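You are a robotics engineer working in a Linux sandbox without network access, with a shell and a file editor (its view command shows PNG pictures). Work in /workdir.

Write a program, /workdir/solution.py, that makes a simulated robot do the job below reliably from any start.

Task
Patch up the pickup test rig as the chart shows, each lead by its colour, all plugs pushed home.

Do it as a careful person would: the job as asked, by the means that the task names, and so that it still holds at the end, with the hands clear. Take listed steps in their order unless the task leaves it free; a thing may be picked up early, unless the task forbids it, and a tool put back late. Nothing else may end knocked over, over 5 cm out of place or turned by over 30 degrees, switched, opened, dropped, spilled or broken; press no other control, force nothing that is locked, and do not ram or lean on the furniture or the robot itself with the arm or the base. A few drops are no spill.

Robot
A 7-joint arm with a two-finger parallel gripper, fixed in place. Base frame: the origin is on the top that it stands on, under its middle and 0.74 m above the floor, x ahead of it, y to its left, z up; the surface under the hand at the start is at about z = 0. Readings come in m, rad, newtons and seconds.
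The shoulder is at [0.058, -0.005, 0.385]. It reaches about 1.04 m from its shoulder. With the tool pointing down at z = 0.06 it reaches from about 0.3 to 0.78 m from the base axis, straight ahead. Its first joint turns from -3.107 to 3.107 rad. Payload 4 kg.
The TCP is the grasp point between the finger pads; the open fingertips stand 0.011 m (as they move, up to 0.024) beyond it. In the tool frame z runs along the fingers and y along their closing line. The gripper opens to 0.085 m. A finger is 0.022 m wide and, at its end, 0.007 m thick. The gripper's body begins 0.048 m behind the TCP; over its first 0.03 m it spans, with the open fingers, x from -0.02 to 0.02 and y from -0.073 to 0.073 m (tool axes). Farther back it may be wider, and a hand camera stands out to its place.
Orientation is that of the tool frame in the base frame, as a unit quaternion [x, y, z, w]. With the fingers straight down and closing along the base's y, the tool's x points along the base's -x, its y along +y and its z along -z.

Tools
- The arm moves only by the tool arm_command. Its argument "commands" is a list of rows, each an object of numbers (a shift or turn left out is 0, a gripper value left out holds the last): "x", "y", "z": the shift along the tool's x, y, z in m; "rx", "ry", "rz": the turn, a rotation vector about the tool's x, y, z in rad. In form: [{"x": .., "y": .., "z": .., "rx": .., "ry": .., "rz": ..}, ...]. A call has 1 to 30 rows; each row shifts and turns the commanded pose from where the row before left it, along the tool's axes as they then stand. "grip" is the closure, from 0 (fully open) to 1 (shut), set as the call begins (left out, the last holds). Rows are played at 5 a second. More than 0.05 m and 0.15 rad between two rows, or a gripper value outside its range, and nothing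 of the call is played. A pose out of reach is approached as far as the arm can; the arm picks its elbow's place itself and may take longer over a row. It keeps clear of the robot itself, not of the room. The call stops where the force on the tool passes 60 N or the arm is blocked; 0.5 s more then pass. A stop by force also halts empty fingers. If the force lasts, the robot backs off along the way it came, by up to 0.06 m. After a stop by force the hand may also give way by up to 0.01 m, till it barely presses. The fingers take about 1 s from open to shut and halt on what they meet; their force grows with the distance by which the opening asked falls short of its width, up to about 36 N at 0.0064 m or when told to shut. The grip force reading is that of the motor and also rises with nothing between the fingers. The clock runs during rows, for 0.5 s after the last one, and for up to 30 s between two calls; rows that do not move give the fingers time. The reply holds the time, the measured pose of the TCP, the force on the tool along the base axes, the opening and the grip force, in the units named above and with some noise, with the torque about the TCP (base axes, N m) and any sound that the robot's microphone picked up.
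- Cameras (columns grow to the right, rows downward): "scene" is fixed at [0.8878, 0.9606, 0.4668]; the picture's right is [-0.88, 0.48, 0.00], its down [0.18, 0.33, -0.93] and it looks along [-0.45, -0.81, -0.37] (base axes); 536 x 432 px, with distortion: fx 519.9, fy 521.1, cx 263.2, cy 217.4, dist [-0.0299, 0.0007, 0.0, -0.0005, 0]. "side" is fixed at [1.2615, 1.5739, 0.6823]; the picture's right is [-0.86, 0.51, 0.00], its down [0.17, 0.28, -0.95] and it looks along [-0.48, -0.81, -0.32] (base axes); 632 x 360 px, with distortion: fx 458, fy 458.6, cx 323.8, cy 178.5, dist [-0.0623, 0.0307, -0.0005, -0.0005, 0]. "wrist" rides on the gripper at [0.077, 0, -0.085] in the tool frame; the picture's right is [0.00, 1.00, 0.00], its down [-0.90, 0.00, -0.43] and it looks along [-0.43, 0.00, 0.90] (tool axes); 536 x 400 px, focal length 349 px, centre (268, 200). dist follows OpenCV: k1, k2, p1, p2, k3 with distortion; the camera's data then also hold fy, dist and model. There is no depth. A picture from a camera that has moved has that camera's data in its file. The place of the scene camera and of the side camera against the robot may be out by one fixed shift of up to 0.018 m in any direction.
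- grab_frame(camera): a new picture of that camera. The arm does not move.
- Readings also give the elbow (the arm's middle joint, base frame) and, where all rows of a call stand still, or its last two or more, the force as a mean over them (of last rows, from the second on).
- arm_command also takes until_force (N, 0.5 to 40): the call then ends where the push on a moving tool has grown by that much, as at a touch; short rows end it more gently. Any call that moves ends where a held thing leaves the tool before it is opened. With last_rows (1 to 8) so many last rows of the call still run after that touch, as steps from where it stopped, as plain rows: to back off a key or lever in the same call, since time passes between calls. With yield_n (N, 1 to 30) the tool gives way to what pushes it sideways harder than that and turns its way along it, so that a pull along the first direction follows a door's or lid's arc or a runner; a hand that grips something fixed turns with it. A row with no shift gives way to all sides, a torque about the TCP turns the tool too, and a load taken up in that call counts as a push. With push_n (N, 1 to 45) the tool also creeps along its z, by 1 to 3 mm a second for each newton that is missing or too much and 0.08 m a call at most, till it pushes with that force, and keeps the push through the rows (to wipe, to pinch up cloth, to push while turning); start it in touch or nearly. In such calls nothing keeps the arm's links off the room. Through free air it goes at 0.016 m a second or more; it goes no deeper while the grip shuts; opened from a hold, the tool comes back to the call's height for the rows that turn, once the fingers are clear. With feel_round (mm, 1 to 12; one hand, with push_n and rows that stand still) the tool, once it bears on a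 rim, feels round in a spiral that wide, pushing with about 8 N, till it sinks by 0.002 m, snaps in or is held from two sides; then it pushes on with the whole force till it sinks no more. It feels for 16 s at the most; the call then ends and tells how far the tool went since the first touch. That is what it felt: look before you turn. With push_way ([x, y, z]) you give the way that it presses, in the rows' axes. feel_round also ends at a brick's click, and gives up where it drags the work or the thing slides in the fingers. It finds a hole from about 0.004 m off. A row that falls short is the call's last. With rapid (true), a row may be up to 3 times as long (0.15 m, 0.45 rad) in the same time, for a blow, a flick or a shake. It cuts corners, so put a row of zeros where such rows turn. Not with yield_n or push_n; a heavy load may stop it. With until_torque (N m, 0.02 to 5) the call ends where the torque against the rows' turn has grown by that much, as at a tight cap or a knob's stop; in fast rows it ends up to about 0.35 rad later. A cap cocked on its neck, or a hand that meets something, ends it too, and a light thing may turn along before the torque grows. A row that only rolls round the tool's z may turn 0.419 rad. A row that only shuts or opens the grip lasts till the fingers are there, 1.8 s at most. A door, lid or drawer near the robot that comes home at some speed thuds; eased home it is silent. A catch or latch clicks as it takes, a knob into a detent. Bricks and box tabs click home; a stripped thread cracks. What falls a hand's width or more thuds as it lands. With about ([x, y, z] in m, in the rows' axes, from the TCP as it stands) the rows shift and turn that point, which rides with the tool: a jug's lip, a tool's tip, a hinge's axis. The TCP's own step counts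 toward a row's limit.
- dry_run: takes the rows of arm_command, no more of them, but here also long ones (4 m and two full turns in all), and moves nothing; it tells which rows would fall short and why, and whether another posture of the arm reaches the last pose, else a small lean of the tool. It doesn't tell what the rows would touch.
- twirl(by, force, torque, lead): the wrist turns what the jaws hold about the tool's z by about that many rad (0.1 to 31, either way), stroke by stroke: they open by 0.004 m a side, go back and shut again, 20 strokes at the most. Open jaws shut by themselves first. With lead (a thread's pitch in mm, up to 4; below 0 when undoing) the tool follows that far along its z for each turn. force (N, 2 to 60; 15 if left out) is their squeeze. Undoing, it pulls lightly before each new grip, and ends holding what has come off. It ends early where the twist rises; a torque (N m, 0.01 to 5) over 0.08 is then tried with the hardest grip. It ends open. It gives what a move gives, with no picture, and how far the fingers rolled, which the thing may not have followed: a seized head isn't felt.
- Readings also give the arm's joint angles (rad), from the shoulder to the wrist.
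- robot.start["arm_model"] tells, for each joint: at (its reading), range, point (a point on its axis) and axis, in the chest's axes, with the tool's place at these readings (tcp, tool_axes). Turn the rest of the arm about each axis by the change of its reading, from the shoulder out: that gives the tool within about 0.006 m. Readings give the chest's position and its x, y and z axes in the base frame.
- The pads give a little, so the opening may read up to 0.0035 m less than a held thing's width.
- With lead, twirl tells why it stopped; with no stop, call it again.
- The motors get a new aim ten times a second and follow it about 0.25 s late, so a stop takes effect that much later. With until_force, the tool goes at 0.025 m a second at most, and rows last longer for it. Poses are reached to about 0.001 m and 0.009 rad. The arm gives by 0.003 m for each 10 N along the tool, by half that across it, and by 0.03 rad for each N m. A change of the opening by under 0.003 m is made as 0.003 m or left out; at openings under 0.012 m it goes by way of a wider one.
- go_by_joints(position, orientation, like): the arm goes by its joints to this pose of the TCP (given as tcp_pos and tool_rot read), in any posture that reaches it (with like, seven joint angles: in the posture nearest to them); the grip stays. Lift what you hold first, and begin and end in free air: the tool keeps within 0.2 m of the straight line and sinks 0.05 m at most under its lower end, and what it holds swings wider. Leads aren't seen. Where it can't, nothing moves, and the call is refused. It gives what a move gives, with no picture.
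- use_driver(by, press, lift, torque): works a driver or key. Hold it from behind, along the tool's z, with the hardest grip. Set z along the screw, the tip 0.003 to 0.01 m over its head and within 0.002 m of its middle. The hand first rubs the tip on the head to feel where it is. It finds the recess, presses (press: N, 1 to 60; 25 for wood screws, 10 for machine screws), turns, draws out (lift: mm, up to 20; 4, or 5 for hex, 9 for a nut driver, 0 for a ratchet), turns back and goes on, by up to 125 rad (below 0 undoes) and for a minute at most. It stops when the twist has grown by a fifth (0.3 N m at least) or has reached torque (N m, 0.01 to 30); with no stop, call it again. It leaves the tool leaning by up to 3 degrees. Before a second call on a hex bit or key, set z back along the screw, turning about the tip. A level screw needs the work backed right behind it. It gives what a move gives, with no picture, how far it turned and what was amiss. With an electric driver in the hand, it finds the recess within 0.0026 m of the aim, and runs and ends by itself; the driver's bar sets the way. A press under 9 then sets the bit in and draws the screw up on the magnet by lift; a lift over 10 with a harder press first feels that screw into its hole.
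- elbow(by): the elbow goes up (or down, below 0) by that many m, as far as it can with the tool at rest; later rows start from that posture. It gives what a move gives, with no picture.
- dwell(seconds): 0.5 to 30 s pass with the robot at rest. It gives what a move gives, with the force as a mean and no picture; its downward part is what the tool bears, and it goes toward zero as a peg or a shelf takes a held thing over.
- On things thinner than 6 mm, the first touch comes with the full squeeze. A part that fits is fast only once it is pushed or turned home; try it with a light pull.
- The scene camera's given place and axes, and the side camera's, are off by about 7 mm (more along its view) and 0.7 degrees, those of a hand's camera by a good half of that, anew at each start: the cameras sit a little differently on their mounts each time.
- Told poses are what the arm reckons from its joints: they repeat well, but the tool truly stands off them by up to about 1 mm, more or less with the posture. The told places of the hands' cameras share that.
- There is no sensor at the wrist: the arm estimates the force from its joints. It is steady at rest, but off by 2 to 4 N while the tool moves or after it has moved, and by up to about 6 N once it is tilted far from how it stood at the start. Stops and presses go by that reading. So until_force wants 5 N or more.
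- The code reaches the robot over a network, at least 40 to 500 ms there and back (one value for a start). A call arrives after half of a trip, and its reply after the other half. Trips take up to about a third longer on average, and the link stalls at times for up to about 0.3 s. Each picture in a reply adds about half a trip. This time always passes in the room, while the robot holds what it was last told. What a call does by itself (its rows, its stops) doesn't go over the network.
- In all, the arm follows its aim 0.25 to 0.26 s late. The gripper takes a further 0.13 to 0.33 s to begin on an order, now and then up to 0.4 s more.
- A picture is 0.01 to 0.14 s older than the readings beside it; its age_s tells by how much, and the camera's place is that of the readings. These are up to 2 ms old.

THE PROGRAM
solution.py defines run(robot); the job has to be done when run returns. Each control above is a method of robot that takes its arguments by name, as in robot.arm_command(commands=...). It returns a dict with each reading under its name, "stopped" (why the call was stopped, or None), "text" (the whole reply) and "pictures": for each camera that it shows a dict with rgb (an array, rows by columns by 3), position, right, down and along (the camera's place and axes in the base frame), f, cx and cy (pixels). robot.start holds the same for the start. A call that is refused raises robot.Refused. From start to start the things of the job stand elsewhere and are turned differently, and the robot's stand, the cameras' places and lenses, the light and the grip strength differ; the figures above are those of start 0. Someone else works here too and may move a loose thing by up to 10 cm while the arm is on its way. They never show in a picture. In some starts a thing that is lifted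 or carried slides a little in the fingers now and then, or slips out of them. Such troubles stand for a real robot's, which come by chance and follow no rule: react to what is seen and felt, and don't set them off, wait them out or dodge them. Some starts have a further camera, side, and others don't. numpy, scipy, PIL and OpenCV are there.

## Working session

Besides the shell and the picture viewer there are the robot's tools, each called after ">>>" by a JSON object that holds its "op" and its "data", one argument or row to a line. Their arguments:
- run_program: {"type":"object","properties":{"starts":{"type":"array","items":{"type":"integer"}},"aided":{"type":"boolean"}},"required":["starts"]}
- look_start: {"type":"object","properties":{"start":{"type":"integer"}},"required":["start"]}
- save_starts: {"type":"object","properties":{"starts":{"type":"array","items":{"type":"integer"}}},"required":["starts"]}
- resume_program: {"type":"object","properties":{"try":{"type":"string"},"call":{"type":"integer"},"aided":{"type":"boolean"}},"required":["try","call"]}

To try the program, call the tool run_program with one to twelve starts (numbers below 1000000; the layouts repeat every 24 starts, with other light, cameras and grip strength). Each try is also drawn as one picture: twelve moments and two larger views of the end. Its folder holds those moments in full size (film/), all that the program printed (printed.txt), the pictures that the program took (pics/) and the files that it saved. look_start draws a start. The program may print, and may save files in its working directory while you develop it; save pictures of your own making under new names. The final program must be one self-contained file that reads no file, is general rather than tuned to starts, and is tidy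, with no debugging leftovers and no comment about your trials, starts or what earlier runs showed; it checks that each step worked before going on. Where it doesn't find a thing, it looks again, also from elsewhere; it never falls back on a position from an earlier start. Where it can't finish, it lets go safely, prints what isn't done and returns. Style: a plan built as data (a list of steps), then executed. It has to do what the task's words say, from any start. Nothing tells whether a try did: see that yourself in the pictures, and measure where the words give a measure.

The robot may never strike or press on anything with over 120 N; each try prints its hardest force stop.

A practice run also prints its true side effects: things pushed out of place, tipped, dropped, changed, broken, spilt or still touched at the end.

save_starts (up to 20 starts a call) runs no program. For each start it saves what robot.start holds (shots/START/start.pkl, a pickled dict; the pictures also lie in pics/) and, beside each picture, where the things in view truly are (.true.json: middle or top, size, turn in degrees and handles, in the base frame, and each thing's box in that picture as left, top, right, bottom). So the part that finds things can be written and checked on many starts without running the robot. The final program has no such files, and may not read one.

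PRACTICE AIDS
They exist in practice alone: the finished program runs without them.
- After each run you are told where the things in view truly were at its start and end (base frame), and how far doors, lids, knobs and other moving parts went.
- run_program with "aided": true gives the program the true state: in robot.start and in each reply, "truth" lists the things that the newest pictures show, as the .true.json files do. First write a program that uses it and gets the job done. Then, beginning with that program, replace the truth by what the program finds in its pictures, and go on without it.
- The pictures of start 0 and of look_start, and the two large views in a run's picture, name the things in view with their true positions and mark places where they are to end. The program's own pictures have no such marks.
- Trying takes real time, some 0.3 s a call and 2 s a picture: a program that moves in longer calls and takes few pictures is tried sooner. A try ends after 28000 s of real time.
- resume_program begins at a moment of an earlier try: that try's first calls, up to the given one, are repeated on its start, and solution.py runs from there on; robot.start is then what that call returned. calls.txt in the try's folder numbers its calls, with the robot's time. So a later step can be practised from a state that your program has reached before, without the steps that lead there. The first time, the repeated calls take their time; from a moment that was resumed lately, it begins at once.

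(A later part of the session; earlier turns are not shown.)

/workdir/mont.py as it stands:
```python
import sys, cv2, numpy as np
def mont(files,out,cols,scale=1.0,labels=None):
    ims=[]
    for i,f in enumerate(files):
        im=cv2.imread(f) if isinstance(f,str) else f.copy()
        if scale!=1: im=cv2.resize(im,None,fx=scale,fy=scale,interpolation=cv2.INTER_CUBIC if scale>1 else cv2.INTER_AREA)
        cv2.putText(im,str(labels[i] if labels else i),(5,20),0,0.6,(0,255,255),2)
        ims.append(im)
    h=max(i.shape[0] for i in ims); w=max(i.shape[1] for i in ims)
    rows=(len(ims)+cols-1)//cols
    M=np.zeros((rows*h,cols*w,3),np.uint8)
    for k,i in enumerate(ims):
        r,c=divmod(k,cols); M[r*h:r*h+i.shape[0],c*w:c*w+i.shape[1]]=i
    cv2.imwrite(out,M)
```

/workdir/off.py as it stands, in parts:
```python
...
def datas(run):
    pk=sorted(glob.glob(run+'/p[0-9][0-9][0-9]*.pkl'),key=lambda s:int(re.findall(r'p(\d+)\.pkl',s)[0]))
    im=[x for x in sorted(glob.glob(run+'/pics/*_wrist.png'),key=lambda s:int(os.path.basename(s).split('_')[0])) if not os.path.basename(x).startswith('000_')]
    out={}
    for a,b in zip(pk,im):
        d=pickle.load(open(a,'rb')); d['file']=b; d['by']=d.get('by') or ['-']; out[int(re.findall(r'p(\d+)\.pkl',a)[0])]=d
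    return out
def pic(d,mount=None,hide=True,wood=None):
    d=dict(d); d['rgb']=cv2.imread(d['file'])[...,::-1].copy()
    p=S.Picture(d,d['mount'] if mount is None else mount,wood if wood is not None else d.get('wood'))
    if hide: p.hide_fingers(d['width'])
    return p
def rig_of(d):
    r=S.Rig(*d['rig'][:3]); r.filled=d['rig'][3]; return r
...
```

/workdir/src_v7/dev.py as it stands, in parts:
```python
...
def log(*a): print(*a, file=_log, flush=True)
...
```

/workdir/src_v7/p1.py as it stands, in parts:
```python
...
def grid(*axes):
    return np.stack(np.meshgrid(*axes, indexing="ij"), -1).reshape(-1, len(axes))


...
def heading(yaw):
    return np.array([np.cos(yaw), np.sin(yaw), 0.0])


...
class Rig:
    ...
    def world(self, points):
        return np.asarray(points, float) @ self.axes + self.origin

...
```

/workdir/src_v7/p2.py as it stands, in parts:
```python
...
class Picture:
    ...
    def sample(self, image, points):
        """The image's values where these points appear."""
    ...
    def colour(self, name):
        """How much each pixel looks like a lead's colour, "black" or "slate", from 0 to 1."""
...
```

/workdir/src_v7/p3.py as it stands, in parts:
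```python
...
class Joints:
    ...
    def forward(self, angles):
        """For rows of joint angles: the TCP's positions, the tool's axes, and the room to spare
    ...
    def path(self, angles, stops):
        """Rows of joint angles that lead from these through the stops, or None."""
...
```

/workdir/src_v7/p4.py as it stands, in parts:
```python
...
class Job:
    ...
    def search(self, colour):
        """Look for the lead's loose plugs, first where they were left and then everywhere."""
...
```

```bash
cd /workdir && cat t41.py; cat src/dev.py | sed -n 1,74p; ls runs | tail -15; cat src/p1.py
```

```text
from off import *
from t39 import pts,J
import sys,collections
ok=[];bad=[]
for run in sorted(glob.glob('runs/02[0-9]*')+glob.glob('runs/01[789]*')):
    if not os.path.exists(run+'/log.txt'): continue
    q=None
    for l in open(run+'/log.txt'):
        m=re.search(r'#(\d+) t=\d+ n=(\d+).*w=(\S+) q=(\[.*?\])(.*)',l)
        if m:
            q2=np.array(eval(m.group(4)))
            if m.group(2)=='0' and q is not None and not m.group(5).strip(): ok.append((q,q2))
            q=q2
        m=re.search(r'#(\d+) REFUSED go_by_joints (.*?) \[(.*?)\] \[(.*?)\]',l)
        if m: bad.append((os.path.basename(run),m.group(1),m.group(2)[:30],q,np.array(m.group(4).split(),float)))
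def feats(a,b):
    A=np.linspace(a,b,21); P=np.array([pts(x) for x in A]); T=P[:,7]
    line=T[-1]-T[0]; u=np.clip((T-T[0])@line/(line@line+1e-9),0,1)
    dev=np.linalg.norm(T-T[0]-u[:,None]*line,axis=1).max(); sink=min(T[0,2],T[-1,2])-T[:,2].min()
    up=np.linspace(P[:,1],P[:,3],9); fore=np.linspace(P[:,3],P[:,5],9); hand=np.linspace(P[:,5],P[:,7],9)
    f=lambda x:np.linalg.norm(x[...,:2]-S.POLE,axis=-1).min()
    return np.array([dev,sink,f(up),f(fore),f(hand),np.abs(b-a).max(),np.abs(b[2]),np.hypot(*(P[-1,5]-S.SHOULDER)[:2])])
print(len(ok),len(bad))
seen=collections.Counter()
for r,n,t,a,b in bad:
    seen[r]+=1
    if seen[r]<=3: print(r,n,t[-12:],a,b.round(1),feats(a,b).round(2))
print(seen)
F=np.array([feats(a,b) for a,b in ok[::1] if np.abs(a-b).max()>0.8])
print(len(F)); print(np.percentile(F,[0,0.5,2,50,98,99.5,100],axis=0).round(3))


# ================================================================ development aids
import pickle, time as _time, os as _os, traceback as _tb, sys as _sys
_log = open("log.txt", "w"); _T0 = _time.time(); _N = [0]; _J = [None]; _D = [0]
np.set_printoptions(precision=4, suppress=True, linewidth=200)
def log(*a): print(*a, file=_log, flush=True)
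def _loc(p):
    j = _J[0]
    return np.round(j.rig.local(p) if j.rig is not None else p, 4).tolist()
class Spy:
    def __init__(s, r): s.r = r; s.start = r.start; s.Refused = r.Refused; s.n = 0
    def __getattr__(s, name):
        def f(**k):
            s.n += 1
            if _J[0].arm.reply.get("t", 0) > 2200: log("TIME CAP"); raise SystemExit
            try: r = getattr(s.r, name)(**k)
            except s.r.Refused as e:
                log("    #%d REFUSED" % s.n, name, str(e)[:300], np.round(k.get("position", []), 3), np.round(k.get("like", []), 2)); raise
            if name == "grab_frame" and k["camera"] != "wrist": pass
            elif name == "grab_frame":
                d = dict(r["pictures"][k["camera"]]); d.pop("rgb"); j = _J[0]
                d["width"] = j.arm.width(); d["mount"] = j.mount; d["truth"] = r.get("truth"); d["wood"] = j.wood
                d["rig"] = None if j.rig is None else (j.rig.origin[0], j.rig.origin[1], j.rig.yaw, dict(j.rig.filled))
                d["held"] = None if j.held is None else (j.held.plug.colour, j.held.tip.copy(), j.held.way.copy())
                fr = _sys._getframe(); names = []
                while fr: names.append(fr.f_code.co_name); fr = fr.f_back
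                d["by"] = [n for n in names if hasattr(Job, n) and n not in ("picture", "view", "frame")][:2]
                pickle.dump(d, open("p%03d.pkl" % s.n, "wb")); log("    #%d picture" % s.n, d["by"])
            elif name == "dry_run":
                if r.get("would fall short"): log("    #%d dry:" % s.n, r["would fall short"][:200])
            else:
                log("    #%d t=%.0f n=%d adz=%s F=%s w=%.4f q=%s %s %s" % (s.n, r["t"], len(k.get("commands", [])), _loc(r["tcp_pos"]), r["contact_force"], r["gripper_width"], np.round(r["joint angles"], 1).tolist(), (r["stopped"] or "")[:110], r.get("heard", "")))
            return r
        return f
_init = Job.__init__
def _init2(self, robot): _J[0] = self; _init(self, Spy(robot))
Job.__init__ = _init2
def _fmt(x):
    if isinstance(x, Grasp): return "G(%s at %s yaw %.2f tilt %.2f lean %s op %.3f hold %.2f cost %.2f tip %s)" % (x.plug.colour, _loc(x.plug.middle), wrap(bearing(x.plug.way) - _J[0].rig.yaw), np.arctan2(x.way[2], abs(x.way[0])), np.round(x.pose[4:], 2), x.opening, x.hold, x.cost, np.round(x.tip, 4)) + ("" if x.direct else " INDIRECT") + (" CORD" if x.plug.radius < 0.004 else "")
    if isinstance(x, np.ndarray): return str(np.round(x, 4).tolist()) if x.size < 8 else "arr"
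    if isinstance(x, dict) and len(x) and not isinstance(next(iter(x)), str): return " ".join("%s:%s" % (k, _fmt(v)) for k, v in x.items())
    if isinstance(x, (tuple, list)): return "(" + ", ".join(map(_fmt, x[:6])) + ")"
    if isinstance(x, (float, np.floating)): return "%.4f" % x
    if isinstance(x, (Picture, Rig, Table)) or callable(x) or hasattr(x, "gi_frame"): return "_"
    return str(x)[:140]
def _wrap(owner, name, enter=True):
    f = getattr(owner, name, None) if owner else globals().get(name)
    if f is None: return
    def g(*a, **k):
        args = _fmt(a[1:] if owner else a)
        if enter: log(" " * _D[0] + ">", name, args)
        _D[0] += 1
        try: r = f(*a, **k)
        except Trouble as t: _D[0] -= 1; log(" " * _D[0] + "!", name, t); raise
        except Exception: log(_tb.format_exc()); raise
        _D[0] -= 1
        if r is not None or not enter: log(" " * _D[0] + "=", name, "" if enter else args, _fmt(r))
        return r
    setattr(owner, name, g) if owner else globals().__setitem__(name, g)
for _n in "locate_rig measure_rig read_chart survey plug_in close_in search take drag_out hang lay_towards_socket swing_to_socket insert push_home let_go recover unplug take_at_socket put_down lower look_round inspect check_seats retire".split(): _wrap(Job, _n)
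for _n in "pin_at touch_down seat_in lay".split(): _wrap(Job, _n, False)
for _n in "find_rig fit_socket_row chart_middle read_chart order_of_leads".split(): _wrap(None, _n, False)
_corr = Grasp.correct
def _corr2(self, picture):
    t, w = self.tip.copy(), self.way.copy(); _corr(self, picture)
    log(" " * _D[0] + "= correct d=%s tip=%s tilt %.3f -> %.3f" % (np.round((self.tip - t) * 1e3, 1), np.round(self.tip * 1e3, 1), np.arctan2(w[2], -w[0]), np.arctan2(self.way[2], -self.way[0])))
Grasp.correct = _corr2
_cal = calibrate
def calibrate(s, rig):
    r = _cal(s, rig); log("  = calibrate", ["%d:%d-%d" % (len(x[1]), min(x[1], default=-1), max(x[1], default=-1)) for x in s], np.round(r[0] * 1e3, 1), "%.2f" % r[1], rig.origin[:2], "%.4f" % rig.yaw); return r
_run = run
def run(robot):
    _run(robot); log("END real %.0f" % (_time.time() - _T0))
025_start162
025_start163
025_start167
026_start147
026_start158
026_start162
026_start171
026_start172
026_start173
026_start175
026_start181
026_start186
026_start187
026_start191
026_start195
"""Patch up the pickup test rig as its chart shows.

The hand camera finds the rig, its sockets, the chart and the leads. A lead is lifted by one
plug, its free end is laid on a clear part of the table, and both plugs are then pushed home.

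Rig axes: a runs along the face from the first socket to the last, d out of the face, z up.
Plug axes: x runs from the cord to the pin and begins at the pin's tip, z is up.
A hand pose is (x, y, z, yaw, lean x, lean y); the camera looks the way of the yaw.
"""
import contextlib
import itertools

import cv2
import numpy as np
from scipy import ndimage
from scipy.optimize import least_squares
from scipy.spatial.transform import Rotation

# The robot.
SHOULDER = np.array([0.06, 0.0, 0.385])
POLE, POLE_ROOM = np.array([-0.055, 0.155]), 0.135
UPPER_ARM, FOREARM, WRIST_BACK = 0.421, 0.314, 0.3095
ELBOW_ROOM, UPRIGHT = 0.095, 0.33
WRIST_RANGE = (0.258, 0.715)
TWIST_RANGE = (-2 * np.pi - 0.3, 0.3)
FINGER_TIP = 0.024
FULL_OPENING = 0.0865
CAMERA_AT = np.array([0.0769, 0.0, -0.0852])
CAMERA_AXES = np.array([[0, 1, 0], [-0.9027, 0, -0.4303], [-0.4303, 0, 0.9027]]).T
DOWN = np.diag([-1.0, 1.0, -1.0])
UP = np.array([0.0, 0.0, 1.0])

# The rig and its leads.
RIG_HALF, RIG_DEPTH, RIG_HEIGHT = 0.22, 0.107, 0.086
SOCKET_Z = 0.042
SOCKET_A = (np.arange(12) - 5.5) * 0.036
PIN, BODY_END, PLUG_END, BODY_RADIUS = 0.014, 0.041, 0.05, 0.0055
CORD, CORD_RADIUS = 0.29, 0.002

# The handling.
OPENINGS, RELEASE = (0.026, 0.018), 0.02
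HOVER, STAND_OFF, TRAVEL, OVERHEAD = 0.06, 0.006, 0.11, 0.41
REGRASP, HOPELESS, HOME = 1.4, 4.5, 0.0025
ROUNDS, TRIES, ATTEMPTS = 3, 4, 20
HIGH, HANG, STRETCHED, TOUCH_DOWN, LAID = 0.49, 0.4, 0.335, 0.33, 0.28

# Heights at which the hand sets out across the table and arrives, the best pair first.
OVER_CORDS = ((0.19, 0.19), (0.26, 0.26), (0.34, 0.34), (0.44, 0.44))
NEARBY = ((TRAVEL, TRAVEL),) + OVER_CORDS
DIRECT = ((0.0, 0.0),) + OVER_CORDS
LEASHED = ((0.1, 0.18), (0.09, 0.14), (0.09, 0.09))
OVER_ALL = ((HIGH, HIGH),)


class Trouble(Exception):
    """A step did not work out."""


# A fit that has too little to go on raises ValueError; that, too, ends only its step.
SETBACKS = (Trouble, ValueError)


# ---------------------------------------------------------------- geometry

def grid(*axes):
    return np.stack(np.meshgrid(*axes, indexing="ij"), -1).reshape(-1, len(axes))


def wrap(angle):
    return (angle + np.pi) % (2 * np.pi) - np.pi


def unit(vector):
    return vector / np.linalg.norm(vector, axis=-1, keepdims=True)


def heading(yaw):
    return np.array([np.cos(yaw), np.sin(yaw), 0.0])


def bearing(vector):
    return np.arctan2(vector[..., 1], vector[..., 0])


def turn(x=0.0, y=0.0, z=0.0):
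    return Rotation.from_rotvec([x, y, z]).as_matrix()


def axes_of(poses):
    """Tool axes (as columns) of one pose or of many."""
    poses = np.asarray(poses, float)
    zero = np.zeros(poses.shape[:-1])
    lean = Rotation.from_rotvec(np.stack([poses[..., 4], poses[..., 5], zero], -1))
    yaw = Rotation.from_rotvec(np.stack([zero, zero, poses[..., 3]], -1))
    return (lean * yaw).as_matrix() @ DOWN


def hand_axes(yaw, tilt=0.0, roll=0.0):
    """Tool axes over a level plug: tilted towards its pin, and rolled about it."""
    return turn(z=yaw) @ turn(x=roll) @ turn(y=-tilt) @ DOWN


def pose_of(position, axes, near=0.0):
    """The pose with these tool axes; of its yaws the one next to near."""
    swing = np.cross(-UP, axes[:, 2])
    size = np.linalg.norm(swing)
    lean = swing * np.arctan2(size, -axes[2, 2]) / max(size, 1e-12)
    yaw = bearing(-(turn(*-lean) @ axes[:, 0]))
    return np.r_[position, near + wrap(yaw - near), lean[:2]]


def shifted(pose, by):
    return pose + np.concatenate([by, np.zeros_like(by)], -1)


def drawn_back(pose, distance):
    """The pose moved back along the fingers."""
    return shifted(pose, -distance * axes_of(pose)[:, 2])


def wrist_of(poses):
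    """The wrist's middle as seen from the shoulder."""
    poses = np.asarray(poses)
    return poses[..., :3] - WRIST_BACK * axes_of(poses)[..., 2] - SHOULDER


def elbow_of(poses):
    """The elbow's place when it stands as high as it can."""
    wrist = wrist_of(poses)
    way, far = unit(wrist), np.linalg.norm(wrist, axis=-1, keepdims=True)
    along = (far ** 2 + UPPER_ARM ** 2 - FOREARM ** 2) / (2 * far)
    above = np.sqrt(np.maximum(UPPER_ARM ** 2 - along ** 2, 0))
    return SHOULDER + along * way + above * unit(UP - way * way[..., 2:])


def radius_of(poses):
    """The distance from the first joint's axis."""
    return np.linalg.norm(poses[..., :2] - SHOULDER[:2], axis=-1)


def reach_margin(poses):
    wrist = wrist_of(poses)
    far = np.linalg.norm(wrist, axis=-1)
    aside = np.hypot(wrist[..., 0], wrist[..., 1])
    return np.minimum(np.minimum(far - WRIST_RANGE[0], WRIST_RANGE[1] - far), aside - 0.13)


def twist_of(poses):
    """The yaw against the way the arm points, which the last joint has to supply."""
    return np.asarray(poses)[..., 3] - bearing(wrist_of(poses))


def windings(pose):
    """The pose with each of the full turns that the last joint allows."""
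    turned = [pose + [0, 0, 0, 2 * np.pi * n, 0, 0] for n in range(-3, 4)]
    return [p for p in turned if TWIST_RANGE[0] <= twist_of(p) <= TWIST_RANGE[1]]


def within_reach(poses):
    """The poses, leaned towards or away from the shoulder as far as their reach needs it."""
    poses = np.array(poses, float)
    for _ in range(12):
        short = np.clip(-reach_margin(poses), 0, 0.03)
        if not np.any(short > 2e-4):
            break
        wrist = wrist_of(poses)
        way = bearing(wrist) + np.pi * (np.linalg.norm(wrist, axis=-1) > 0.6)
        poses[..., 4] -= np.sin(way) * short / WRIST_BACK
        poses[..., 5] += np.cos(way) * short / WRIST_BACK
    return poses


def within_twist(poses):
    """The poses, turned as little as the last joint's range needs it."""
    poses = np.array(poses, float)
    poses[..., 3] += np.clip(twist_of(poses), *TWIST_RANGE) - twist_of(poses)
    return poses


def outline(*sections):
    """Points on a solid that is given by its sections (z, x from, x to, y from, y to)."""
    points = []
    for first, second in zip(sections, sections[1:]):
        count = 2 + int(abs(first[0] - second[0]) / (0.008 if second[0] > -0.09 else 0.03))
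        for z, x0, x1, y0, y1 in np.linspace(first, second, count):
            points.append(grid([x0, (x0 + x1) / 2, x1], [y0, (y0 + y1) / 2, y1], [z]))
    return np.vstack(points)


def finger_points(opening):
    """Points on the finger at the tool's +y and on its links."""
    h = opening / 2
    tip = FINGER_TIP - 0.013 * max(0.0, (opening - 0.02) / 0.065) ** 2
    return outline((tip, -0.011, 0.011, h, h + 0.007),
                   (tip - 0.024, -0.011, 0.011, h, h + 0.013),
                   (tip - 0.038, -0.0135, 0.0135, h, h + 0.019),
                   (tip - 0.054, -0.014, 0.014, h, h + 0.033),
                   (-0.048, -0.02, 0.02, 0.0, max(0.056, h + 0.033)),
                   (-0.066, -0.02, 0.02, 0.0, max(0.068, h + 0.031)),
                   (-0.08, -0.02, 0.02, 0.0, max(0.066, h + 0.031)))


HAND_BODY = np.vstack([
    outline((-0.078, -0.03, 0.03, -0.04, 0.04), (-0.15, -0.038, 0.038, -0.038, 0.038),
            (-0.31, -0.04, 0.04, -0.04, 0.04)),
    outline((-0.074, 0.054, 0.1, -0.022, 0.022), (-0.12, 0.06, 0.11, -0.022, 0.022)),
    outline((-0.15, 0.04, 0.078, -0.046, 0.046), (-0.19, 0.04, 0.078, -0.046, 0.046))])


def hand_points(opening):
    finger = finger_points(opening)
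    return np.vstack([finger, finger * [1, -1, 1], HAND_BODY])


def box_distance(points, low, high):
    out = np.maximum(np.asarray(low) - points, points - np.asarray(high))
    return np.linalg.norm(np.maximum(out, 0), axis=-1) + np.minimum(out.max(-1), 0)


def stand_distance(points):
    """Distance from the robot's own plate, column and pole."""
    plate = box_distance(points, [-0.09, -0.145, -1], [0.122, 0.212, 0.108])
    column = np.hypot(points[..., 0] - SHOULDER[0], points[..., 1]) - 0.06
    column = np.maximum(column, points[..., 2] - 0.45)
    pole = np.linalg.norm(points[..., :2] - POLE, axis=-1) - 0.05
    return np.minimum(plate, np.minimum(column, pole))


def rig_axes(yaw):
    """Rows: the rig's a, d and z. The yaw is the way that a plug is pushed in."""
    c, s, zero = np.cos(yaw), np.sin(yaw), np.zeros_like(yaw)
    rows = ([s, -c, zero], [-c, -s, zero], [zero, zero, zero + 1])
    return np.stack([np.stack(row, -1) for row in rows], -2)


class Rig:
    """Where the rig stands, which sockets are filled, and what the hand must keep clear of."""

    def __init__(self, x, y, yaw):
        self.filled = {}
        self.place(x, y, yaw)

    def place(self, x, y, yaw):
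        self.origin, self.yaw, self.axes = np.array([x, y, 0.0]), yaw, rig_axes(yaw)

    def world(self, points):
        return np.asarray(points, float) @ self.axes + self.origin

    def local(self, points):
        return (np.asarray(points, float) - self.origin) @ self.axes.T

    def socket(self, index, out=0.0):
        return self.world([SOCKET_A[index], out, SOCKET_Z])

    def solid_distance(self, points):
        """Distance from the rig's case and from what stands on it."""
        local = self.local(points)
        case = box_distance(local, [-RIG_HALF, -RIG_DEPTH, -1], [RIG_HALF, 0, RIG_HEIGHT])
        pickups = box_distance(local, [-0.216, -0.092, 0], [0.09, -0.014, 0.104])
        switch = box_distance(local, [0.12, -0.075, 0], [0.165, -0.03, 0.13])
        return np.minimum(case, np.minimum(pickups, switch))

    def wall_distance(self, points):
        local = self.local(points)
        return np.minimum(0.68 - local[..., 0], local[..., 1] + 0.35)

    def distance(self, points, but=None):
        """Distance from all that stands above the table, but the plug in one socket."""
        local = self.local(points)
        near = np.minimum(self.solid_distance(points), stand_distance(points) - 0.004)
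        ledge = box_distance(local, [-0.27, -1, -1], [0.27, -0.125, 0.1])
        sheet = local @ [0, 0.92, 0.39] + 0.08
        sheet = np.maximum(sheet, np.maximum(np.abs(local[..., 0]) - 0.29, local[..., 2] - 0.37))
        back = box_distance(local, [-1, -1, -1], [1, -0.17, 0.3])
        near = np.min([near, ledge, sheet, back, self.wall_distance(points) - 0.035], 0)
        for index in self.filled:
            if index != but:
                off = local - [SOCKET_A[index], 0, SOCKET_Z]
                off[..., 1] = np.maximum(off[..., 1] - (PLUG_END - PIN), 0)
                near = np.minimum(near, np.linalg.norm(off, axis=-1) - BODY_RADIUS)
        return near

    def clearance(self, poses, opening, but=None):
        """For each pose, the least room that hand and elbow have; the tips may near the table."""
        poses, points = np.atleast_2d(poses), hand_points(opening)
        world = points @ axes_of(poses).transpose(0, 2, 1) + poses[:, None, :3]
        table = world[..., 2] + np.where(points[:, 2] > 0, 0.02, -0.004)
        elbow = self.wall_distance(elbow_of(poses)) - ELBOW_ROOM
        return np.minimum(np.minimum(self.distance(world, but), table).min(1), elbow)
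```

```bash
cd /workdir && cat > t46.py <<'EOF'
from off import *
from t39 import pts,J
import sys,collections
ok=[];bad=[]
for run in sorted(glob.glob('runs/02[1-9]*')):
    if not os.path.exists(run+'/log.txt'): continue
    q=None
    for l in open(run+'/log.txt'):
        m=re.search(r'#(\d+) t=\d+ n=(\d+).*w=(\S+) q=(\[.*?\])(.*)',l)
        if m:
            q2=np.array(eval(m.group(4)))
            if m.group(2)=='0' and q is not None and not m.group(5).strip(): ok.append((q,q2))
            q=q2
        m=re.search(r'#(\d+) REFUSED go_by_joints (.*?) \[(.*?)\] \[(.*?)\]',l)
        if m and '026' in run: bad.append((os.path.basename(run),m.group(1),m.group(2)[:30],q,np.array(m.group(4).split(),float)))
print(J.range)
B=np.array([b for a,b in ok]); print(len(B),'accepted; |q7|>=3.0:',(np.abs(B[:,6])>=3.0).sum(), ' >=2.9', (np.abs(B[:,6])>=2.9).sum())
c=collections.Counter((r[-3:],tuple(b.round(1))) for r,n,t,a,b in bad)
first={}
for r,n,t,a,b in bad: first.setdefault((r[-3:],tuple(b.round(1))),(n,t[:22],a))
for k,v in c.items(): print(k[0],v,[float(x) for x in k[1]],first[k][0],first[k][1],first[k][2], J.forward(np.array([k[1]]))[2].round(3))
EOF
python3 t46.py
```

```text
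[[-3.0543 -2.1991 -3.0543  0.0349 -3.0543 -2.042  -3.0543]
 [ 3.0543  2.1991  3.0543  2.5307  3.0543  2.042   3.0543]]
8526 accepted; |q7|>=3.0: 55  >=2.9 94
172 7 [-0.4, -0.4, -0.3, 2.1, -0.1, 1.4, -3.0] 21 it found no way there; [ 0.6 -0.1  0.6  2.  -0.2  1.4 -3. ] [[-0.035  0.905]]
172 3 [-0.4, -0.4, -0.3, 2.0, -0.1, 1.5, -3.0] 42 it found no way there; [ 0.1 -0.2  0.4  1.9  0.1  1.4 -2.3] [[-0.035  0.905]]
172 3 [-1.3, -0.2, -0.2, 2.1, -0.0, 1.2, 3.0] 266 it found no way there; [-0.3  0.1 -0.1  1.8 -0.   1.3  2.2] [[-0.021  0.905]]
172 5 [2.0, 0.1, 2.1, 2.3, -0.1, 0.9, -3.0] 612 it found no way there; [ 1.3  0.2  1.5  2.3 -0.2  0.8 -2.9] [[0.016 0.905]]
175 1 [2.0, 1.0, 0.7, 2.3, 0.1, 0.1, 1.3] 187 it found no way there; [ 1.3  0.6 -0.1  2.3  1.   0.6  0.6] [[0.035 0.905]]
187 2 [-0.4, -0.4, -0.3, 1.8, -0.2, 1.4, -3.0] 23 it found no way there; [-0.4 -0.4 -0.3  2.1 -0.1  1.4 -3. ] [[-0.036  0.905]]
187 1 [-0.4, -0.4, -0.3, 1.9, -0.1, 1.4, -3.0] 25 it found no way there; [-0.4 -0.4 -0.3  2.  -0.1  1.4 -3. ] [[-0.036  0.905]]
187 2 [-0.4, -0.4, -0.3, 1.9, -0.1, 1.5, -3.0] 29 it found no way there; [-0.4 -0.4 -0.3  2.  -0.1  1.5 -3. ] [[-0.036  0.905]]
187 1 [-0.8, -0.2, -0.7, 1.5, -0.2, 1.5, -3.0] 35 it found no way there; [-0.  -0.1  0.1  1.6 -0.2  1.5 -3. ] [[-0.026  0.905]]
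187 2 [-0.8, -0.2, -0.7, 1.4, -0.2, 1.6, -3.0] 36 it found no way there; [-0.  -0.1  0.1  1.6 -0.2  1.5 -3. ] [[-0.026  0.905]]
187 3 [-0.6, -0.2, -0.5, 1.4, -0.2, 1.5, -3.0] 39 it found no way there; [-0.  -0.1  0.1  1.6 -0.2  1.5 -3. ] [[-0.017  0.905]]
187 2 [-0.4, -0.4, -0.3, 1.6, -0.2, 1.5, -3.0] 44 it found no way there; [-0.1 -0.1  0.   1.6 -0.2  1.5 -3. ] [[-0.037  0.905]]
187 1 [-0.6, 0.5, 0.2, 2.5, -0.2, 0.3, -0.2] 383 it found no way there; [-1.6  0.6 -0.1  2.5 -0.   0.1  2.3] [[0.256 0.905]]
187 1 [-0.8, 0.5, -0.0, 2.5, -0.0, 0.4, -0.4] 385 it found no way there; [-1.6  0.6 -0.1  2.5 -0.   0.1  2.3] [[0.259 0.905]]
187 5 [2.0, 0.1, 2.1, 2.3, -0.1, 0.9, -3.0] 498 it found no way there; [ 1.1  0.2  1.3  2.3 -0.2  0.8 -2.8] [[0.016 0.905]]
191 1 [-0.2, 0.5, -0.3, 2.4, 0.3, 0.3, 0.2] 185 it found no way there; [ 0.8  0.6  0.1  2.4  0.   0.1 -2.1] [[0.234 0.905]]
191 1 [-0.2, 0.5, -0.3, 2.5, 0.4, 0.4, 0.1] 186 it found no way there; [ 0.8  0.6  0.1  2.4  0.   0.1 -2.1] [[0.234 0.905]]
```

```bash
cd /workdir && cat >> t46.py <<'EOF'
R=J.forward(B)[2][:,0]
print(np.percentile(R,[0,0.1,0.3,1,2,5]).round(3))
for b,r in sorted({tuple(b):r for b,r in zip(B,R) if r<0.0}.items(), key=lambda x:x[1])[:25]: print([float(x) for x in b],round(r,3))
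print('q3 big'); 
for b,r in sorted({tuple(b):r for b,r in zip(B,R) if abs(b[2])>1.7}.items(), key=lambda x:x[1])[:15]: print([float(x) for x in b],round(r,3))
EOF
python3 t46.py | tail -42
```

```text
[[-3.0543 -2.1991 -3.0543  0.0349 -3.0543 -2.042  -3.0543]
 [ 3.0543  2.1991  3.0543  2.5307  3.0543  2.042   3.0543]]
8526 accepted; |q7|>=3.0: 55  >=2.9 94
172 7 [-0.4, -0.4, -0.3, 2.1, -0.1, 1.4, -3.0] 21 it found no way there; [ 0.6 -0.1  0.6  2.  -0.2  1.4 -3. ] [[-0.035  0.905]]
172 3 [-0.4, -0.4, -0.3, 2.0, -0.1, 1.5, -3.0] 42 it found no way there; [ 0.1 -0.2  0.4  1.9  0.1  1.4 -2.3] [[-0.035  0.905]]
172 3 [-1.3, -0.2, -0.2, 2.1, -0.0, 1.2, 3.0] 266 it found no way there; [-0.3  0.1 -0.1  1.8 -0.   1.3  2.2] [[-0.021  0.905]]
172 5 [2.0, 0.1, 2.1, 2.3, -0.1, 0.9, -3.0] 612 it found no way there; [ 1.3  0.2  1.5  2.3 -0.2  0.8 -2.9] [[0.016 0.905]]
175 1 [2.0, 1.0, 0.7, 2.3, 0.1, 0.1, 1.3] 187 it found no way there; [ 1.3  0.6 -0.1  2.3  1.   0.6  0.6] [[0.035 0.905]]
187 2 [-0.4, -0.4, -0.3, 1.8, -0.2, 1.4, -3.0] 23 it found no way there; [-0.4 -0.4 -0.3  2.1 -0.1  1.4 -3. ] [[-0.036  0.905]]
187 1 [-0.4, -0.4, -0.3, 1.9, -0.1, 1.4, -3.0] 25 it found no way there; [-0.4 -0.4 -0.3  2.  -0.1  1.4 -3. ] [[-0.036  0.905]]
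187 2 [-0.4, -0.4, -0.3, 1.9, -0.1, 1.5, -3.0] 29 it found no way there; [-0.4 -0.4 -0.3  2.  -0.1  1.5 -3. ] [[-0.036  0.905]]
187 1 [-0.8, -0.2, -0.7, 1.5, -0.2, 1.5, -3.0] 35 it found no way there; [-0.  -0.1  0.1  1.6 -0.2  1.5 -3. ] [[-0.026  0.905]]
187 2 [-0.8, -0.2, -0.7, 1.4, -0.2, 1.6, -3.0] 36 it found no way there; [-0.  -0.1  0.1  1.6 -0.2  1.5 -3. ] [[-0.026  0.905]]
187 3 [-0.6, -0.2, -0.5, 1.4, -0.2, 1.5, -3.0] 39 it found no way there; [-0.  -0.1  0.1  1.6 -0.2  1.5 -3. ] [[-0.017  0.905]]
187 2 [-0.4, -0.4, -0.3, 1.6, -0.2, 1.5, -3.0] 44 it found no way there; [-0.1 -0.1  0.   1.6 -0.2  1.5 -3. ] [[-0.037  0.905]]
187 1 [-0.6, 0.5, 0.2, 2.5, -0.2, 0.3, -0.2] 383 it found no way there; [-1.6  0.6 -0.1  2.5 -0.   0.1  2.3] [[0.256 0.905]]
187 1 [-0.8, 0.5, -0.0, 2.5, -0.0, 0.4, -0.4] 385 it found no way there; [-1.6  0.6 -0.1  2.5 -0.   0.1  2.3] [[0.259 0.905]]
187 5 [2.0, 0.1, 2.1, 2.3, -0.1, 0.9, -3.0] 498 it found no way there; [ 1.1  0.2  1.3  2.3 -0.2  0.8 -2.8] [[0.016 0.905]]
191 1 [-0.2, 0.5, -0.3, 2.4, 0.3, 0.3, 0.2] 185 it found no way there; [ 0.8  0.6  0.1  2.4  0.   0.1 -2.1] [[0.234 0.905]]
191 1 [-0.2, 0.5, -0.3, 2.5, 0.4, 0.4, 0.1] 186 it found no way there; [ 0.8  0.6  0.1  2.4  0.   0.1 -2.1] [[0.234 0.905]]
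[-0.035  0.004  0.012  0.025  0.031  0.043]
[-0.4, -0.4, -0.3, 2.0, -0.1, 1.4, -3.0] -0.035
[-0.4, -0.4, -0.3, 2.0, -0.1, 1.5, -3.0] -0.035
[-0.4, -0.4, -0.3, 2.1, -0.1, 1.4, -3.0] -0.035
[1.7, 0.5, 0.5, 1.6, -0.3, 0.8, -3.0] -0.029
[-0.5, -0.2, -0.4, 1.5, -0.2, 1.5, -3.0] -0.011
[-0.2, 0.3, -1.9, 2.4, 0.7, 0.8, 1.8] -0.001
q3 big
[-0.2, 0.3, -1.9, 2.4, 0.7, 0.8, 1.8] -0.001
[1.0, 0.7, -1.9, 1.4, 0.7, 1.9, 0.7] 0.03
[1.0, 0.8, -1.8, 1.7, 0.8, 1.6, 0.6] 0.035
[-2.4, 0.1, -1.8, 2.4, 0.2, 0.8, -2.7] 0.052
[-2.8, 0.4, -2.4, 2.1, 0.2, 1.4, -2.9] 0.062
[-2.8, 0.4, -2.4, 2.0, 0.2, 1.4, -2.8] 0.062
[-2.0, 0.1, -1.8, 2.4, 0.2, 0.8, -2.7] 0.067
[-2.3, 0.6, -1.8, 2.1, 0.7, 1.2, 2.6] 0.188
[-0.3, 0.6, -1.8, 1.8, 0.6, 1.5, 2.6] 0.19
[-2.4, 0.7, -1.8, 1.8, 0.7, 1.6, 2.6] 0.202
[-0.4, 0.6, -1.8, 1.8, 0.6, 1.5, 2.6] 0.205
[-1.3, 0.5, -1.8, 1.8, 0.5, 1.4, 2.5] 0.239
[-1.3, 0.5, -1.8, 1.8, 0.5, 1.5, 2.6] 0.239
```

```bash
cd /workdir && sed -n '/^class Plug/,$p' src/p2.py; cat off.py; sed -n 322,338p src/p4.py
```

```text
class Plug:
    """A plug: its colour, its pin's tip, and the way that it points. A piece of cord that is
    to be gripped counts as a thin plug."""

    def __init__(self, colour, tip, way, radius=BODY_RADIUS):
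        self.colour, self.tip, self.way, self.radius = colour, tip, way, radius
        self.middle = tip - way * (PIN + BODY_END) / 2


def fit_lying_plugs(picture, colour, middles):
    """The plugs of this colour that lie on the table near these middles."""
    def lines(places):
        ways = np.c_[np.cos(places[:, 2]), np.sin(places[:, 2]), np.zeros(len(places))]
        return places * [1, 1, 0] + UP * BODY_RADIUS + ways * (PIN + BODY_END) / 2, ways

    def score(places):
        return plug_score(plug_shares(picture, colour, *lines(places)))

    starts = []
    for middle in middles:
        tried = np.array([[*(middle + heading(yaw) * slide)[:2], yaw]
                          for yaw in np.arange(32) * np.pi / 16 for slide in (-0.007, 0, 0.007)])
        starts.append(tried[score(tried).argmax()])
    steps = [np.array([s, s, 40 * s]) for s in (0.002, 0.001, 0.0004)]
    places, scores = climb(score, starts, steps)
    tips, ways = lines(places)
    body, beside, _, boot = plug_shares(picture, colour, tips, ways)
    plugs = []
    for k in np.argsort(-scores):
        plug = Plug(colour, tips[k], ways[k])
        whole = picture.shows(tips[k] - np.outer([PIN, 0.03, PLUG_END], ways[k])).all()
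        if whole and body[k] > 0.6 and boot[k] > 0.3 and beside[k] < 0.65 and scores[k] > 0.8:
            if all(np.linalg.norm(plug.middle - other.middle) > 0.0095 for other in plugs):
                plugs.append(plug)
    return plugs


def body_ends(picture, colour, tip, way):
    """For a plug that should have this tip and way: by how much the front and the rear end of
    its body appear shifted along it, and how sharp they are."""
    tint = unit(np.array([0.5 if colour == "white" else 0.15, *HUES[colour]]))
    side = unit(np.cross(picture.position - tip, way))
    axes = np.array([way, side, np.cross(way, side)])
    shifts = np.arange(-0.009, 0.009, 0.0001)
    rim = np.array([-0.0035, -0.0028, 0.0028, 0.0035])
    front = np.c_[np.full(4, 0.0005 - PIN), rim, np.sqrt(BODY_RADIUS ** 2 - rim ** 2)]
    rear = grid([-BODY_END - 0.0002], [-0.001, 0.0, 0.001], [0.0042])
    found = []
    for edge, inward in ((front, -1), (rear, 1)):
        points = tip + edge @ axes + shifts[:, None, None] * way
        steps = sum(picture.sample(picture.tones, points + inward * gap * way).mean(1)
                    - picture.sample(picture.tones, points - inward * gap * way).mean(1)
                    for gap in (0.0003, 0.0007, 0.0012)) / 3
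        if edge is front and colour == "white":
            # A shadow on the body changes its brightness, but not its hue.
            steps[:, 0] = np.minimum(np.abs(steps[:, 0]),
                                     3 * np.maximum(steps[:, 1:] @ tint[1:], 0))
        found.append((shifts[(steps @ tint).argmax()], (steps @ tint).max()))
    return np.array(found).T


def seat_of(picture, rig, socket, colour):
    """By how much a plug of this colour stands out of the socket; None if it isn't seen."""
    skews, outs = grid(np.arange(-0.3, 0.31, 0.02), np.arange(0, 0.0125, 0.001)).T
    ways = np.c_[np.cos(rig.yaw + skews), np.sin(rig.yaw + skews), 0 * skews]
    tips = rig.socket(socket) + ways * (PIN - outs)[:, None]
    shares = plug_shares(picture, colour, tips, ways)
    best = (shares[0] - 0.35 * shares[1] + 0.6 * shares[3]).argmax()
    (_, shift), (_, sharpness) = body_ends(picture, colour, tips[best], ways[best])
    return outs[best] - shift if shares[0, best] > 0.4 and sharpness > 0.1 else None


def side_offset(picture, tip, way):
    """How far to its left a held plug appears, from the mirror line of its boot."""
    side = unit(np.cross(picture.position - tip, way))
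    light = np.ascontiguousarray(picture.tones[..., 0])
    shifts = np.arange(-0.002, 0.00201, 0.00005)
    half = grid(-np.linspace(BODY_END - 0.008, BODY_END + 0.006, 15), np.linspace(0.001, 0.011, 26))
    middles = tip + half[:, :1] * way + shifts[:, None, None] * side
    left, right = (picture.sample(light, middles + sign * half[:, 1:] * side) for sign in (1, -1))
    likeness = [np.corrcoef(np.diff(a), np.diff(b))[0, 1] for a, b in zip(left, right)]
    return shifts[np.argmax(likeness)] * side


class Table:
    """What was last seen on the table round the rig, in cells along the rig's a and d."""

    CELL = 0.0015
    UNSEEN, BARE, OTHER = 0, 1, 2
    CODES = {colour: 3 + k for k, colour in enumerate(HUES)}

    def __init__(self, rig):
        self.rig, self.plugs = rig, []
        a, d = np.arange(-0.63, 0.63, self.CELL), np.arange(-0.26, 0.47, self.CELL)
        self.corner = np.array([a[0], d[0]])
        self.points = rig.world(grid(a, d, [0.003])).reshape(len(a), len(d), 3)
        self.free = rig.distance(self.points) > -0.002
        self.cells = np.zeros((len(a), len(d)), np.uint8)
        self.outdate()

    def outdate(self):
        """Nothing counts as just seen any more."""
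        self.latest, self.fresh = [], np.zeros(self.cells.shape, bool)

    def at(self, points, layer=None):
        index = np.rint((self.rig.local(points)[..., :2] - self.corner) / self.CELL).astype(int)
        index = np.clip(index, 0, np.array(self.cells.shape) - 1)
        return (self.cells if layer is None else layer)[index[..., 0], index[..., 1]]

    def hide_solids(self, picture):
        span = np.linspace
        case = grid(span(-RIG_HALF, RIG_HALF, 12), [-RIG_DEPTH, 0], [0, RIG_HEIGHT])
        pickups = grid([-0.216, -0.12], [-0.092, -0.014], [0.104])
        chart = grid(span(-0.27, 0.27, 12), [-0.14, -0.33], [0, 0.1])
        plate = grid(span(-0.09, 0.12, 6), span(-0.14, 0.21, 8), [0.06, 0.108])
        column = grid([0.01, 0.11], [-0.05, 0.05], span(0.1, 0.45, 12))
        for solid in (*map(self.rig.world, (case, pickups, chart)), plate, column):
            picture.hidden |= picture.cover(solid, margin=1)

    def update(self, picture):
        """Take in a hand camera's picture. latest are the plugs in it, fresh the cells."""
        self.hide_solids(picture)
        sight = picture.position - self.points
        seen = self.free & picture.shows(self.points)
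        seen &= np.linalg.norm(sight, axis=-1) < min(0.62, 2.2 * picture.position[2])
        tones = picture.sample(cv2.GaussianBlur(picture.tones, (0, 0), 0.8), self.points)
        woody = (np.abs(tones[..., 1]) < 0.14) & (np.abs(tones[..., 2]) < 0.24)
        cells = np.where(woody & (tones[..., 0] > -0.95), self.BARE, self.OTHER)
        found = []
        for colour, code in self.CODES.items():
            share = picture.sample(picture.colour(colour), self.points) * seen
            cells[share > 0.4] = code
            thick = cv2.GaussianBlur(share, (0, 0), 0.004 / self.CELL)
            peaks = np.argwhere((thick > 0.56) & (thick == ndimage.maximum_filter(thick, 7)))
            peaks = peaks[np.argsort(-thick[tuple(peaks.T)])[:40]]
            if len(peaks):
                found += fit_lying_plugs(picture, colour, self.points[tuple(peaks.T)])
        self.cells[seen] = cells[seen]
        found = [plug for plug in found if not self.is_plugged(plug, picture)]
        self.latest, self.fresh = found, ndimage.binary_erosion(seen | ~self.free, iterations=8)
        self.plugs = found + [
            old for old in self.plugs if not self.at(old.middle, self.fresh) and not any(
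                new.colour == old.colour and np.linalg.norm(new.middle - old.middle) < 0.02
                for new in found)]

    def is_plugged(self, plug, picture):
        """Is this only the image of a plug that sits in a socket?"""
        pixel = picture.project(plug.middle)
        size = picture.focal[0] / np.linalg.norm(plug.middle - picture.position)
        return any(np.linalg.norm(picture.project(self.rig.socket(index, 0.0135)) - pixel)
                   < 0.012 * size for index, colour in self.rig.filled.items()
                   if colour == plug.colour)

    def of_colour(self, colour):
        return [plug for plug in self.plugs if plug.colour == colour]

    def cord_pieces(self, colour):
        """The straight pieces of a lead's cord, each pointing towards the nearest plug."""
        points, pieces = self.points[self.cells == self.CODES[colour]], []
        for middle in points[::10]:
            near = points[np.linalg.norm(points - middle, axis=1) < 0.018]
            if len(near) > 25:
                spread, ways = np.linalg.eigh(np.cov(near.T))
                if spread[1] < 0.0022 ** 2 and spread[2] > 0.009 ** 2:
                    way = ways[:, 2] * (1 if ways[:, 2] @ self.to_plug(colour, middle) >= 0 else -1)
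                    pieces.append(Plug(colour, near.mean(0) + way * (PIN + BODY_END) / 2,
                                       way, CORD_RADIUS))
        return pieces

    def to_plug(self, colour, point):
        """The step from a point to the middle of the lead's nearest known plug."""
        return min((plug.middle - point for plug in self.of_colour(colour)),
                   key=np.linalg.norm, default=np.zeros(3))

    def forget(self, colour):
        """The lead has been moved."""
        self.plugs = [plug for plug in self.plugs if plug.colour != colour]
        own = ndimage.binary_dilation(self.cells == self.CODES[colour], iterations=6)
        self.cells[own & np.isin(self.cells, (self.OTHER, self.CODES[colour]))] = self.BARE

    def lies_over(self, upper, lower):
        """The share of their crossings at which one lead lies over the other."""
        def near(colour):
            labels, _ = ndimage.label(self.cells == self.CODES[colour], np.ones((3, 3)))
            long = (np.bincount(labels.ravel())[labels] > 45) & (labels > 0)
            return ndimage.binary_dilation(long, iterations=3)

        labels, crossings = ndimage.label(near(upper) & near(lower))
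        count = 0
        for middle in ndimage.center_of_mass(labels > 0, labels, range(1, crossings + 1)):
            a, d = np.rint(middle).astype(int)
            core = self.cells[a - 1:a + 2, d - 1:d + 2]
            count += (core == self.CODES[upper]).sum() > (core == self.CODES[lower]).sum()
        return count / max(crossings, 1)

    def spots(self, middle=None, radius=0.0):
        """Points spread over the open table, or over its part round a middle."""
        spots = self.rig.world(grid(np.arange(-0.56, 0.57, 0.02),
                                    np.arange(-0.12, 0.41, 0.02), [0]))
        spots = spots[self.rig.distance(spots + 0.005 * UP) > 0.01]
        if middle is None:
            return spots
        return spots[np.linalg.norm((spots - middle)[:, :2], axis=1) < radius]

    def room(self):
        """For each cell, how far it is to anything but bare table."""
        taken = ndimage.binary_opening(self.cells == self.OTHER, iterations=2)
        taken |= (self.cells > self.OTHER) | (self.cells == self.UNSEEN) | ~self.free
        for socket in self.rig.filled:
            taken |= np.linalg.norm(self.points - self.rig.socket(socket, 0.08), axis=-1) < 0.08
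        taken[[0, -1]] = taken[:, [0, -1]] = True
        return ndimage.distance_transform_edt(~taken) * self.CELL
import glob,pickle,cv2,numpy as np,os,re
np.set_printoptions(precision=4,suppress=True,linewidth=200)
import sol as S
from mont import mont
def rundir(tag): return sorted(glob.glob(f'/workdir/runs/{tag}'))[-1]
def datas(run):
    pk=sorted(glob.glob(run+'/p[0-9][0-9][0-9]*.pkl'),key=lambda s:int(re.findall(r'p(\d+)\.pkl',s)[0]))
    im=[x for x in sorted(glob.glob(run+'/pics/*_wrist.png'),key=lambda s:int(os.path.basename(s).split('_')[0])) if not os.path.basename(x).startswith('000_')]
    out={}
    for a,b in zip(pk,im):
        d=pickle.load(open(a,'rb')); d['file']=b; d['by']=d.get('by') or ['-']; out[int(re.findall(r'p(\d+)\.pkl',a)[0])]=d
    return out
def pic(d,mount=None,hide=True,wood=None):
    d=dict(d); d['rgb']=cv2.imread(d['file'])[...,::-1].copy()
    p=S.Picture(d,d['mount'] if mount is None else mount,wood if wood is not None else d.get('wood'))
    if hide: p.hide_fingers(d['width'])
    return p
def rig_of(d):
    r=S.Rig(*d['rig'][:3]); r.filled=d['rig'][3]; return r
BGR={'white':(255,255,255),'red':(0,0,255),'yellow':(0,255,255),'blue':(255,120,0),'green':(0,255,0),'purple':(255,0,200)}
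def draw(p,plugs,scale=1):
    im=cv2.resize(p.rgb[...,::-1],None,fx=scale,fy=scale,interpolation=cv2.INTER_CUBIC)
    for g in plugs:
        side=np.cross(g.way,S.UP); side/=np.linalg.norm(side)
        q=np.array([g.tip,g.tip-0.014*g.way+0.009*side,g.tip-0.05*g.way+0.009*side,g.tip-0.05*g.way-0.009*side,g.tip-0.014*g.way-0.009*side])
        px=((p.project(q)+0.5)*scale-0.5)
        cv2.polylines(im,[(px*16).astype(np.int32)],True,BGR[g.colour],1,cv2.LINE_AA,4)

    return im
def tablemap(t):
    pal=np.array([(40,40,40),(120,160,190),(0,0,0)]+[BGR[c] for c in S.HUES],np.uint8)
    im=pal[t.cells].transpose(1,0,2).copy()
    for g in t.plugs:
        f=lambda x:tuple(((t.rig.local(x)[:2]-t.corner)/t.CELL).astype(int))
        cv2.arrowedLine(im,f(g.tip-0.05*g.way),f(g.tip+0.01*g.way),(0,0,128),1,tipLength=0.2)
    return im
def crops(run,keys=None,out='tmp/m.png',box=(195,345,228,308),scale=2,cols=10,by=('take','insert')):
    D=datas(rundir(run)); ims=[];lb=[]
    for k,d in D.items():
        if (keys is None and d['by'] and d['by'][0] in by) or (keys is not None and k in keys):
            ims.append(cv2.imread(d['file'])[box[0]:box[1],box[2]:box[3]]); lb.append(f"{k}{d['by'][0][0]}")
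    mont(ims,out,cols,scale,lb); return lb
class Fake:
    class Refused(Exception): pass
    def __init__(s,start): s.start=start; s.J=S.Joints(start); s.calls=[]
    def reply(s,q,w=0.026):
        (p,),(ax,),_=s.J.forward(np.array([q],float))
        return {'joint angles':list(q),'tcp_pos':p.tolist(),'tool_rot':S.Rotation.from_matrix(ax).as_quat().tolist(),'gripper_width':w,'stopped':None}
    def go_by_joints(s,position,like,orientation): s.calls.append(like); s.last=s.reply(like); return s.last
    def arm_command(s,**k): return s.last
def job_at(tag,call,first=0):
    run=rundir(tag); D=datas(run); f=Fake(pickle.load(open('/workdir/shots/1/start.pkl','rb'))); j=S.Job(f)
    ks=[k for k in D if k<=call]; last=D[ks[-1]]; j.rig=rig_of(last); j.mount=last['mount']; j.table=S.Table(j.rig); j.arm.joints.wall_distance=j.rig.wall_distance
    j.wiring={'white':[0,2],'red':[1,4],'yellow':[3,8],'blue':[5,9],'green':[6,10],'purple':[7,11]}
    for k in ks:
        d=D[k]
        if k>=first and d['by'][0] in('scan','close_in','put_down','measure_rig'):
            j.rig.filled=d['rig'][3]; j.table.update(pic(d,mount=j.mount))
        if d['by'][0]=='take': j.table.forget(d['held'][0])
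    j.rig.filled=dict(last['rig'][3])
    for l in open(run+'/log.txt'):
        m=re.search(r'#(\d+) t=.*w=(\S+) q=(\[.*?\])',l)
        if m and int(m.group(1))<=call: q=eval(m.group(3)); w=float(m.group(2))
    f.last=j.arm.reply=f.reply(q,w); j.arm.aim=j.arm.pose(); j.arm.opening=w
    return j
def gfmt(j,x): return "G(%s at %s yaw %.2f tilt %.2f lean %s op %.3f hold %.2f cost %.2f)" % (x.plug.colour, j.rig.local(x.plug.middle).round(3), S.wrap(S.bearing(x.plug.way) - j.rig.yaw), np.arctan2(x.way[2], abs(x.way[0])), np.round(x.pose[4:], 2), x.opening, x.hold, x.cost) + ("" if x.direct else " INDIRECT") + (" CORD" if x.plug.radius < 0.004 else "") if x else 'None'
        grasp.plug.tip = rig.socket(socket, out - PIN)
        grasp.note_hold(arm.pose())
        return grasp

    def unplug(self, socket):
        """Take the lead by its plug in this socket, and draw that out."""
        arm, grasp = self.arm, self.take_at_socket(socket)
        self.proud.add(socket)
        if arm.press(-0.04 * heading(self.rig.yaw), force=35, step=0.003):
            raise Trouble("the plug does not come out")
        self.close_on(grasp)
        self.note_empty(socket)
        arm.follow([drawn_back(arm.aim, 0.05)])
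        grasp.correct(self.picture())

    def note_empty(self, socket):
        self.table.forget(self.rig.filled.pop(socket))
```

```bash
cd /workdir && cat > t47.py <<'EOF'
from off import *
import sys
from multiprocessing import Pool
def one(run):
    out=[]
    if not os.path.exists(run+'/log.txt'): return out
    D=datas(run); L=open(run+'/log.txt').read().split('\n'); last=None
    for i,l in enumerate(L):
        m=re.search(r'#(\d+) picture',l)
        if m: last=int(m.group(1))
        m=re.search(r'> take \(G\((\w+) at (\[.*?\]) yaw (\S+)',l)
        if m and last in D and 'CORD' not in l:
            d=D[last]; rig=rig_of(d); p=pic(d); col=m.group(1); mid=rig.world(eval(m.group(2))); way=S.heading(float(m.group(3))+rig.yaw)
            side=np.cross(S.UP,way)
            g=S.grid(np.linspace(-0.02,0.014,24),np.linspace(-0.004,0.004,6))
            P=mid+g[:,:1]*way+g[:,1:]*side; P[:,2]=0.008
            sh={c:float((p.sample(p.colour(c),P)>0.4).mean()) for c in S.HUES if c!=col}
            c=max(sh,key=sh.get)
            nxt=[x.strip()[:70] for x in L[i:i+45] if x.strip().startswith('!') or 'pop' in x[-12:]][:1]
            out.append((os.path.basename(run),last,col,c,round(sh[c],2),col in rig.filled.values(),nxt))
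    return out
if __name__=='__main__':
    with Pool(8) as P: R=sum(P.map(one,sorted(glob.glob('runs/02[1-9]*'))),[])
    print(len(R))
    for r in sorted(R,key=lambda r:-r[4])[:25]: print(r)
EOF
nproc; time python3 t47.py
```

```text
2
632
('026_start171', 132, 'white', 'blue', 0.45, False, [])
('026_start172', 354, 'red', 'yellow', 0.26, True, ['#360 t=885 n=0 adz=[-0.0984, 0.1341, 0.075] F=[-1.2, 0.0, 0.4] w=0.000'])
('026_start171', 160, 'white', 'blue', 0.18, True, [])
('025_start156', 112, 'blue', 'purple', 0.17, False, ['! hang the arm was stopped: the held thing left the tool; the commande'])
('021_start56', 30, 'green', 'yellow', 0.14, False, [])
('026_start172', 550, 'yellow', 'purple', 0.1, True, [])
('025_start159', 181, 'white', 'blue', 0.06, False, [])
('021_start56', 327, 'red', 'yellow', 0.05, True, ['! take the arm was stopped: stopped in row 3: the held thing left the '])
('021_start54', 113, 'red', 'white', 0.03, True, [])
('021_start56', 373, 'red', 'yellow', 0.03, True, [])
('021_start58', 296, 'purple', 'blue', 0.03, True, [])
('022_start140', 334, 'purple', 'blue', 0.03, True, [])
('025_start154', 31, 'yellow', 'blue', 0.03, False, [])
('026_start181', 319, 'purple', 'blue', 0.03, True, [])
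('021_start114', 414, 'green', 'blue', 0.02, True, [])
('021_start49', 30, 'green', 'blue', 0.02, False, [])
('021_start58', 82, 'yellow', 'blue', 0.02, False, [])
('021_start58', 160, 'white', 'blue', 0.02, True, [])
('025_start154', 81, 'white', 'blue', 0.02, False, [])
('025_start154', 374, 'purple', 'blue', 0.02, True, [])
('026_start181', 379, 'green', 'blue', 0.02, True, [])
('021_start114', 207, 'white', 'blue', 0.01, False, [])
('021_start114', 359, 'purple', 'blue', 0.01, True, [])
('021_start49', 261, 'blue', 'white', 0.01, False, [])
('021_start51', 87, 'white', 'blue', 0.01, False, [])
real	0m11.739s
user	0m20.576s
sys	0m2.330s
```

```bash
cd /workdir && cat v1.py; SC=0.7 C=4 python3 v1.py 171:132,160 172:550 156:112 56:30,327 159:181 172:354
```

```text
from off import *
import sys
# v1.py tag:key[,key..] ... -> montage; 'b' prefix = last picture before that call
ims=[];lb=[]
scale=float(os.environ.get('SC',0.7)); cols=int(os.environ.get('C',4)); box=eval(os.environ.get('BOX','(0,400,0,536)'))
for a in sys.argv[1:]:
    tag,keys=a.split(':'); D=datas(rundir(tag if '_' in tag else '*_start'+tag))
    for k in keys.split(','):
        k=max(x for x in D if x<=int(k[1:])) if k[0]=='b' else min(x for x in D if x>=int(k))
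        ims.append(cv2.imread(D[k]['file'])[box[0]:box[1],box[2]:box[3]]); lb.append(f'{tag[-3:]}:{k}{D[k]["by"][0][:2]}')
mont(ims,'tmp/m.png',cols,scale,lb)
```

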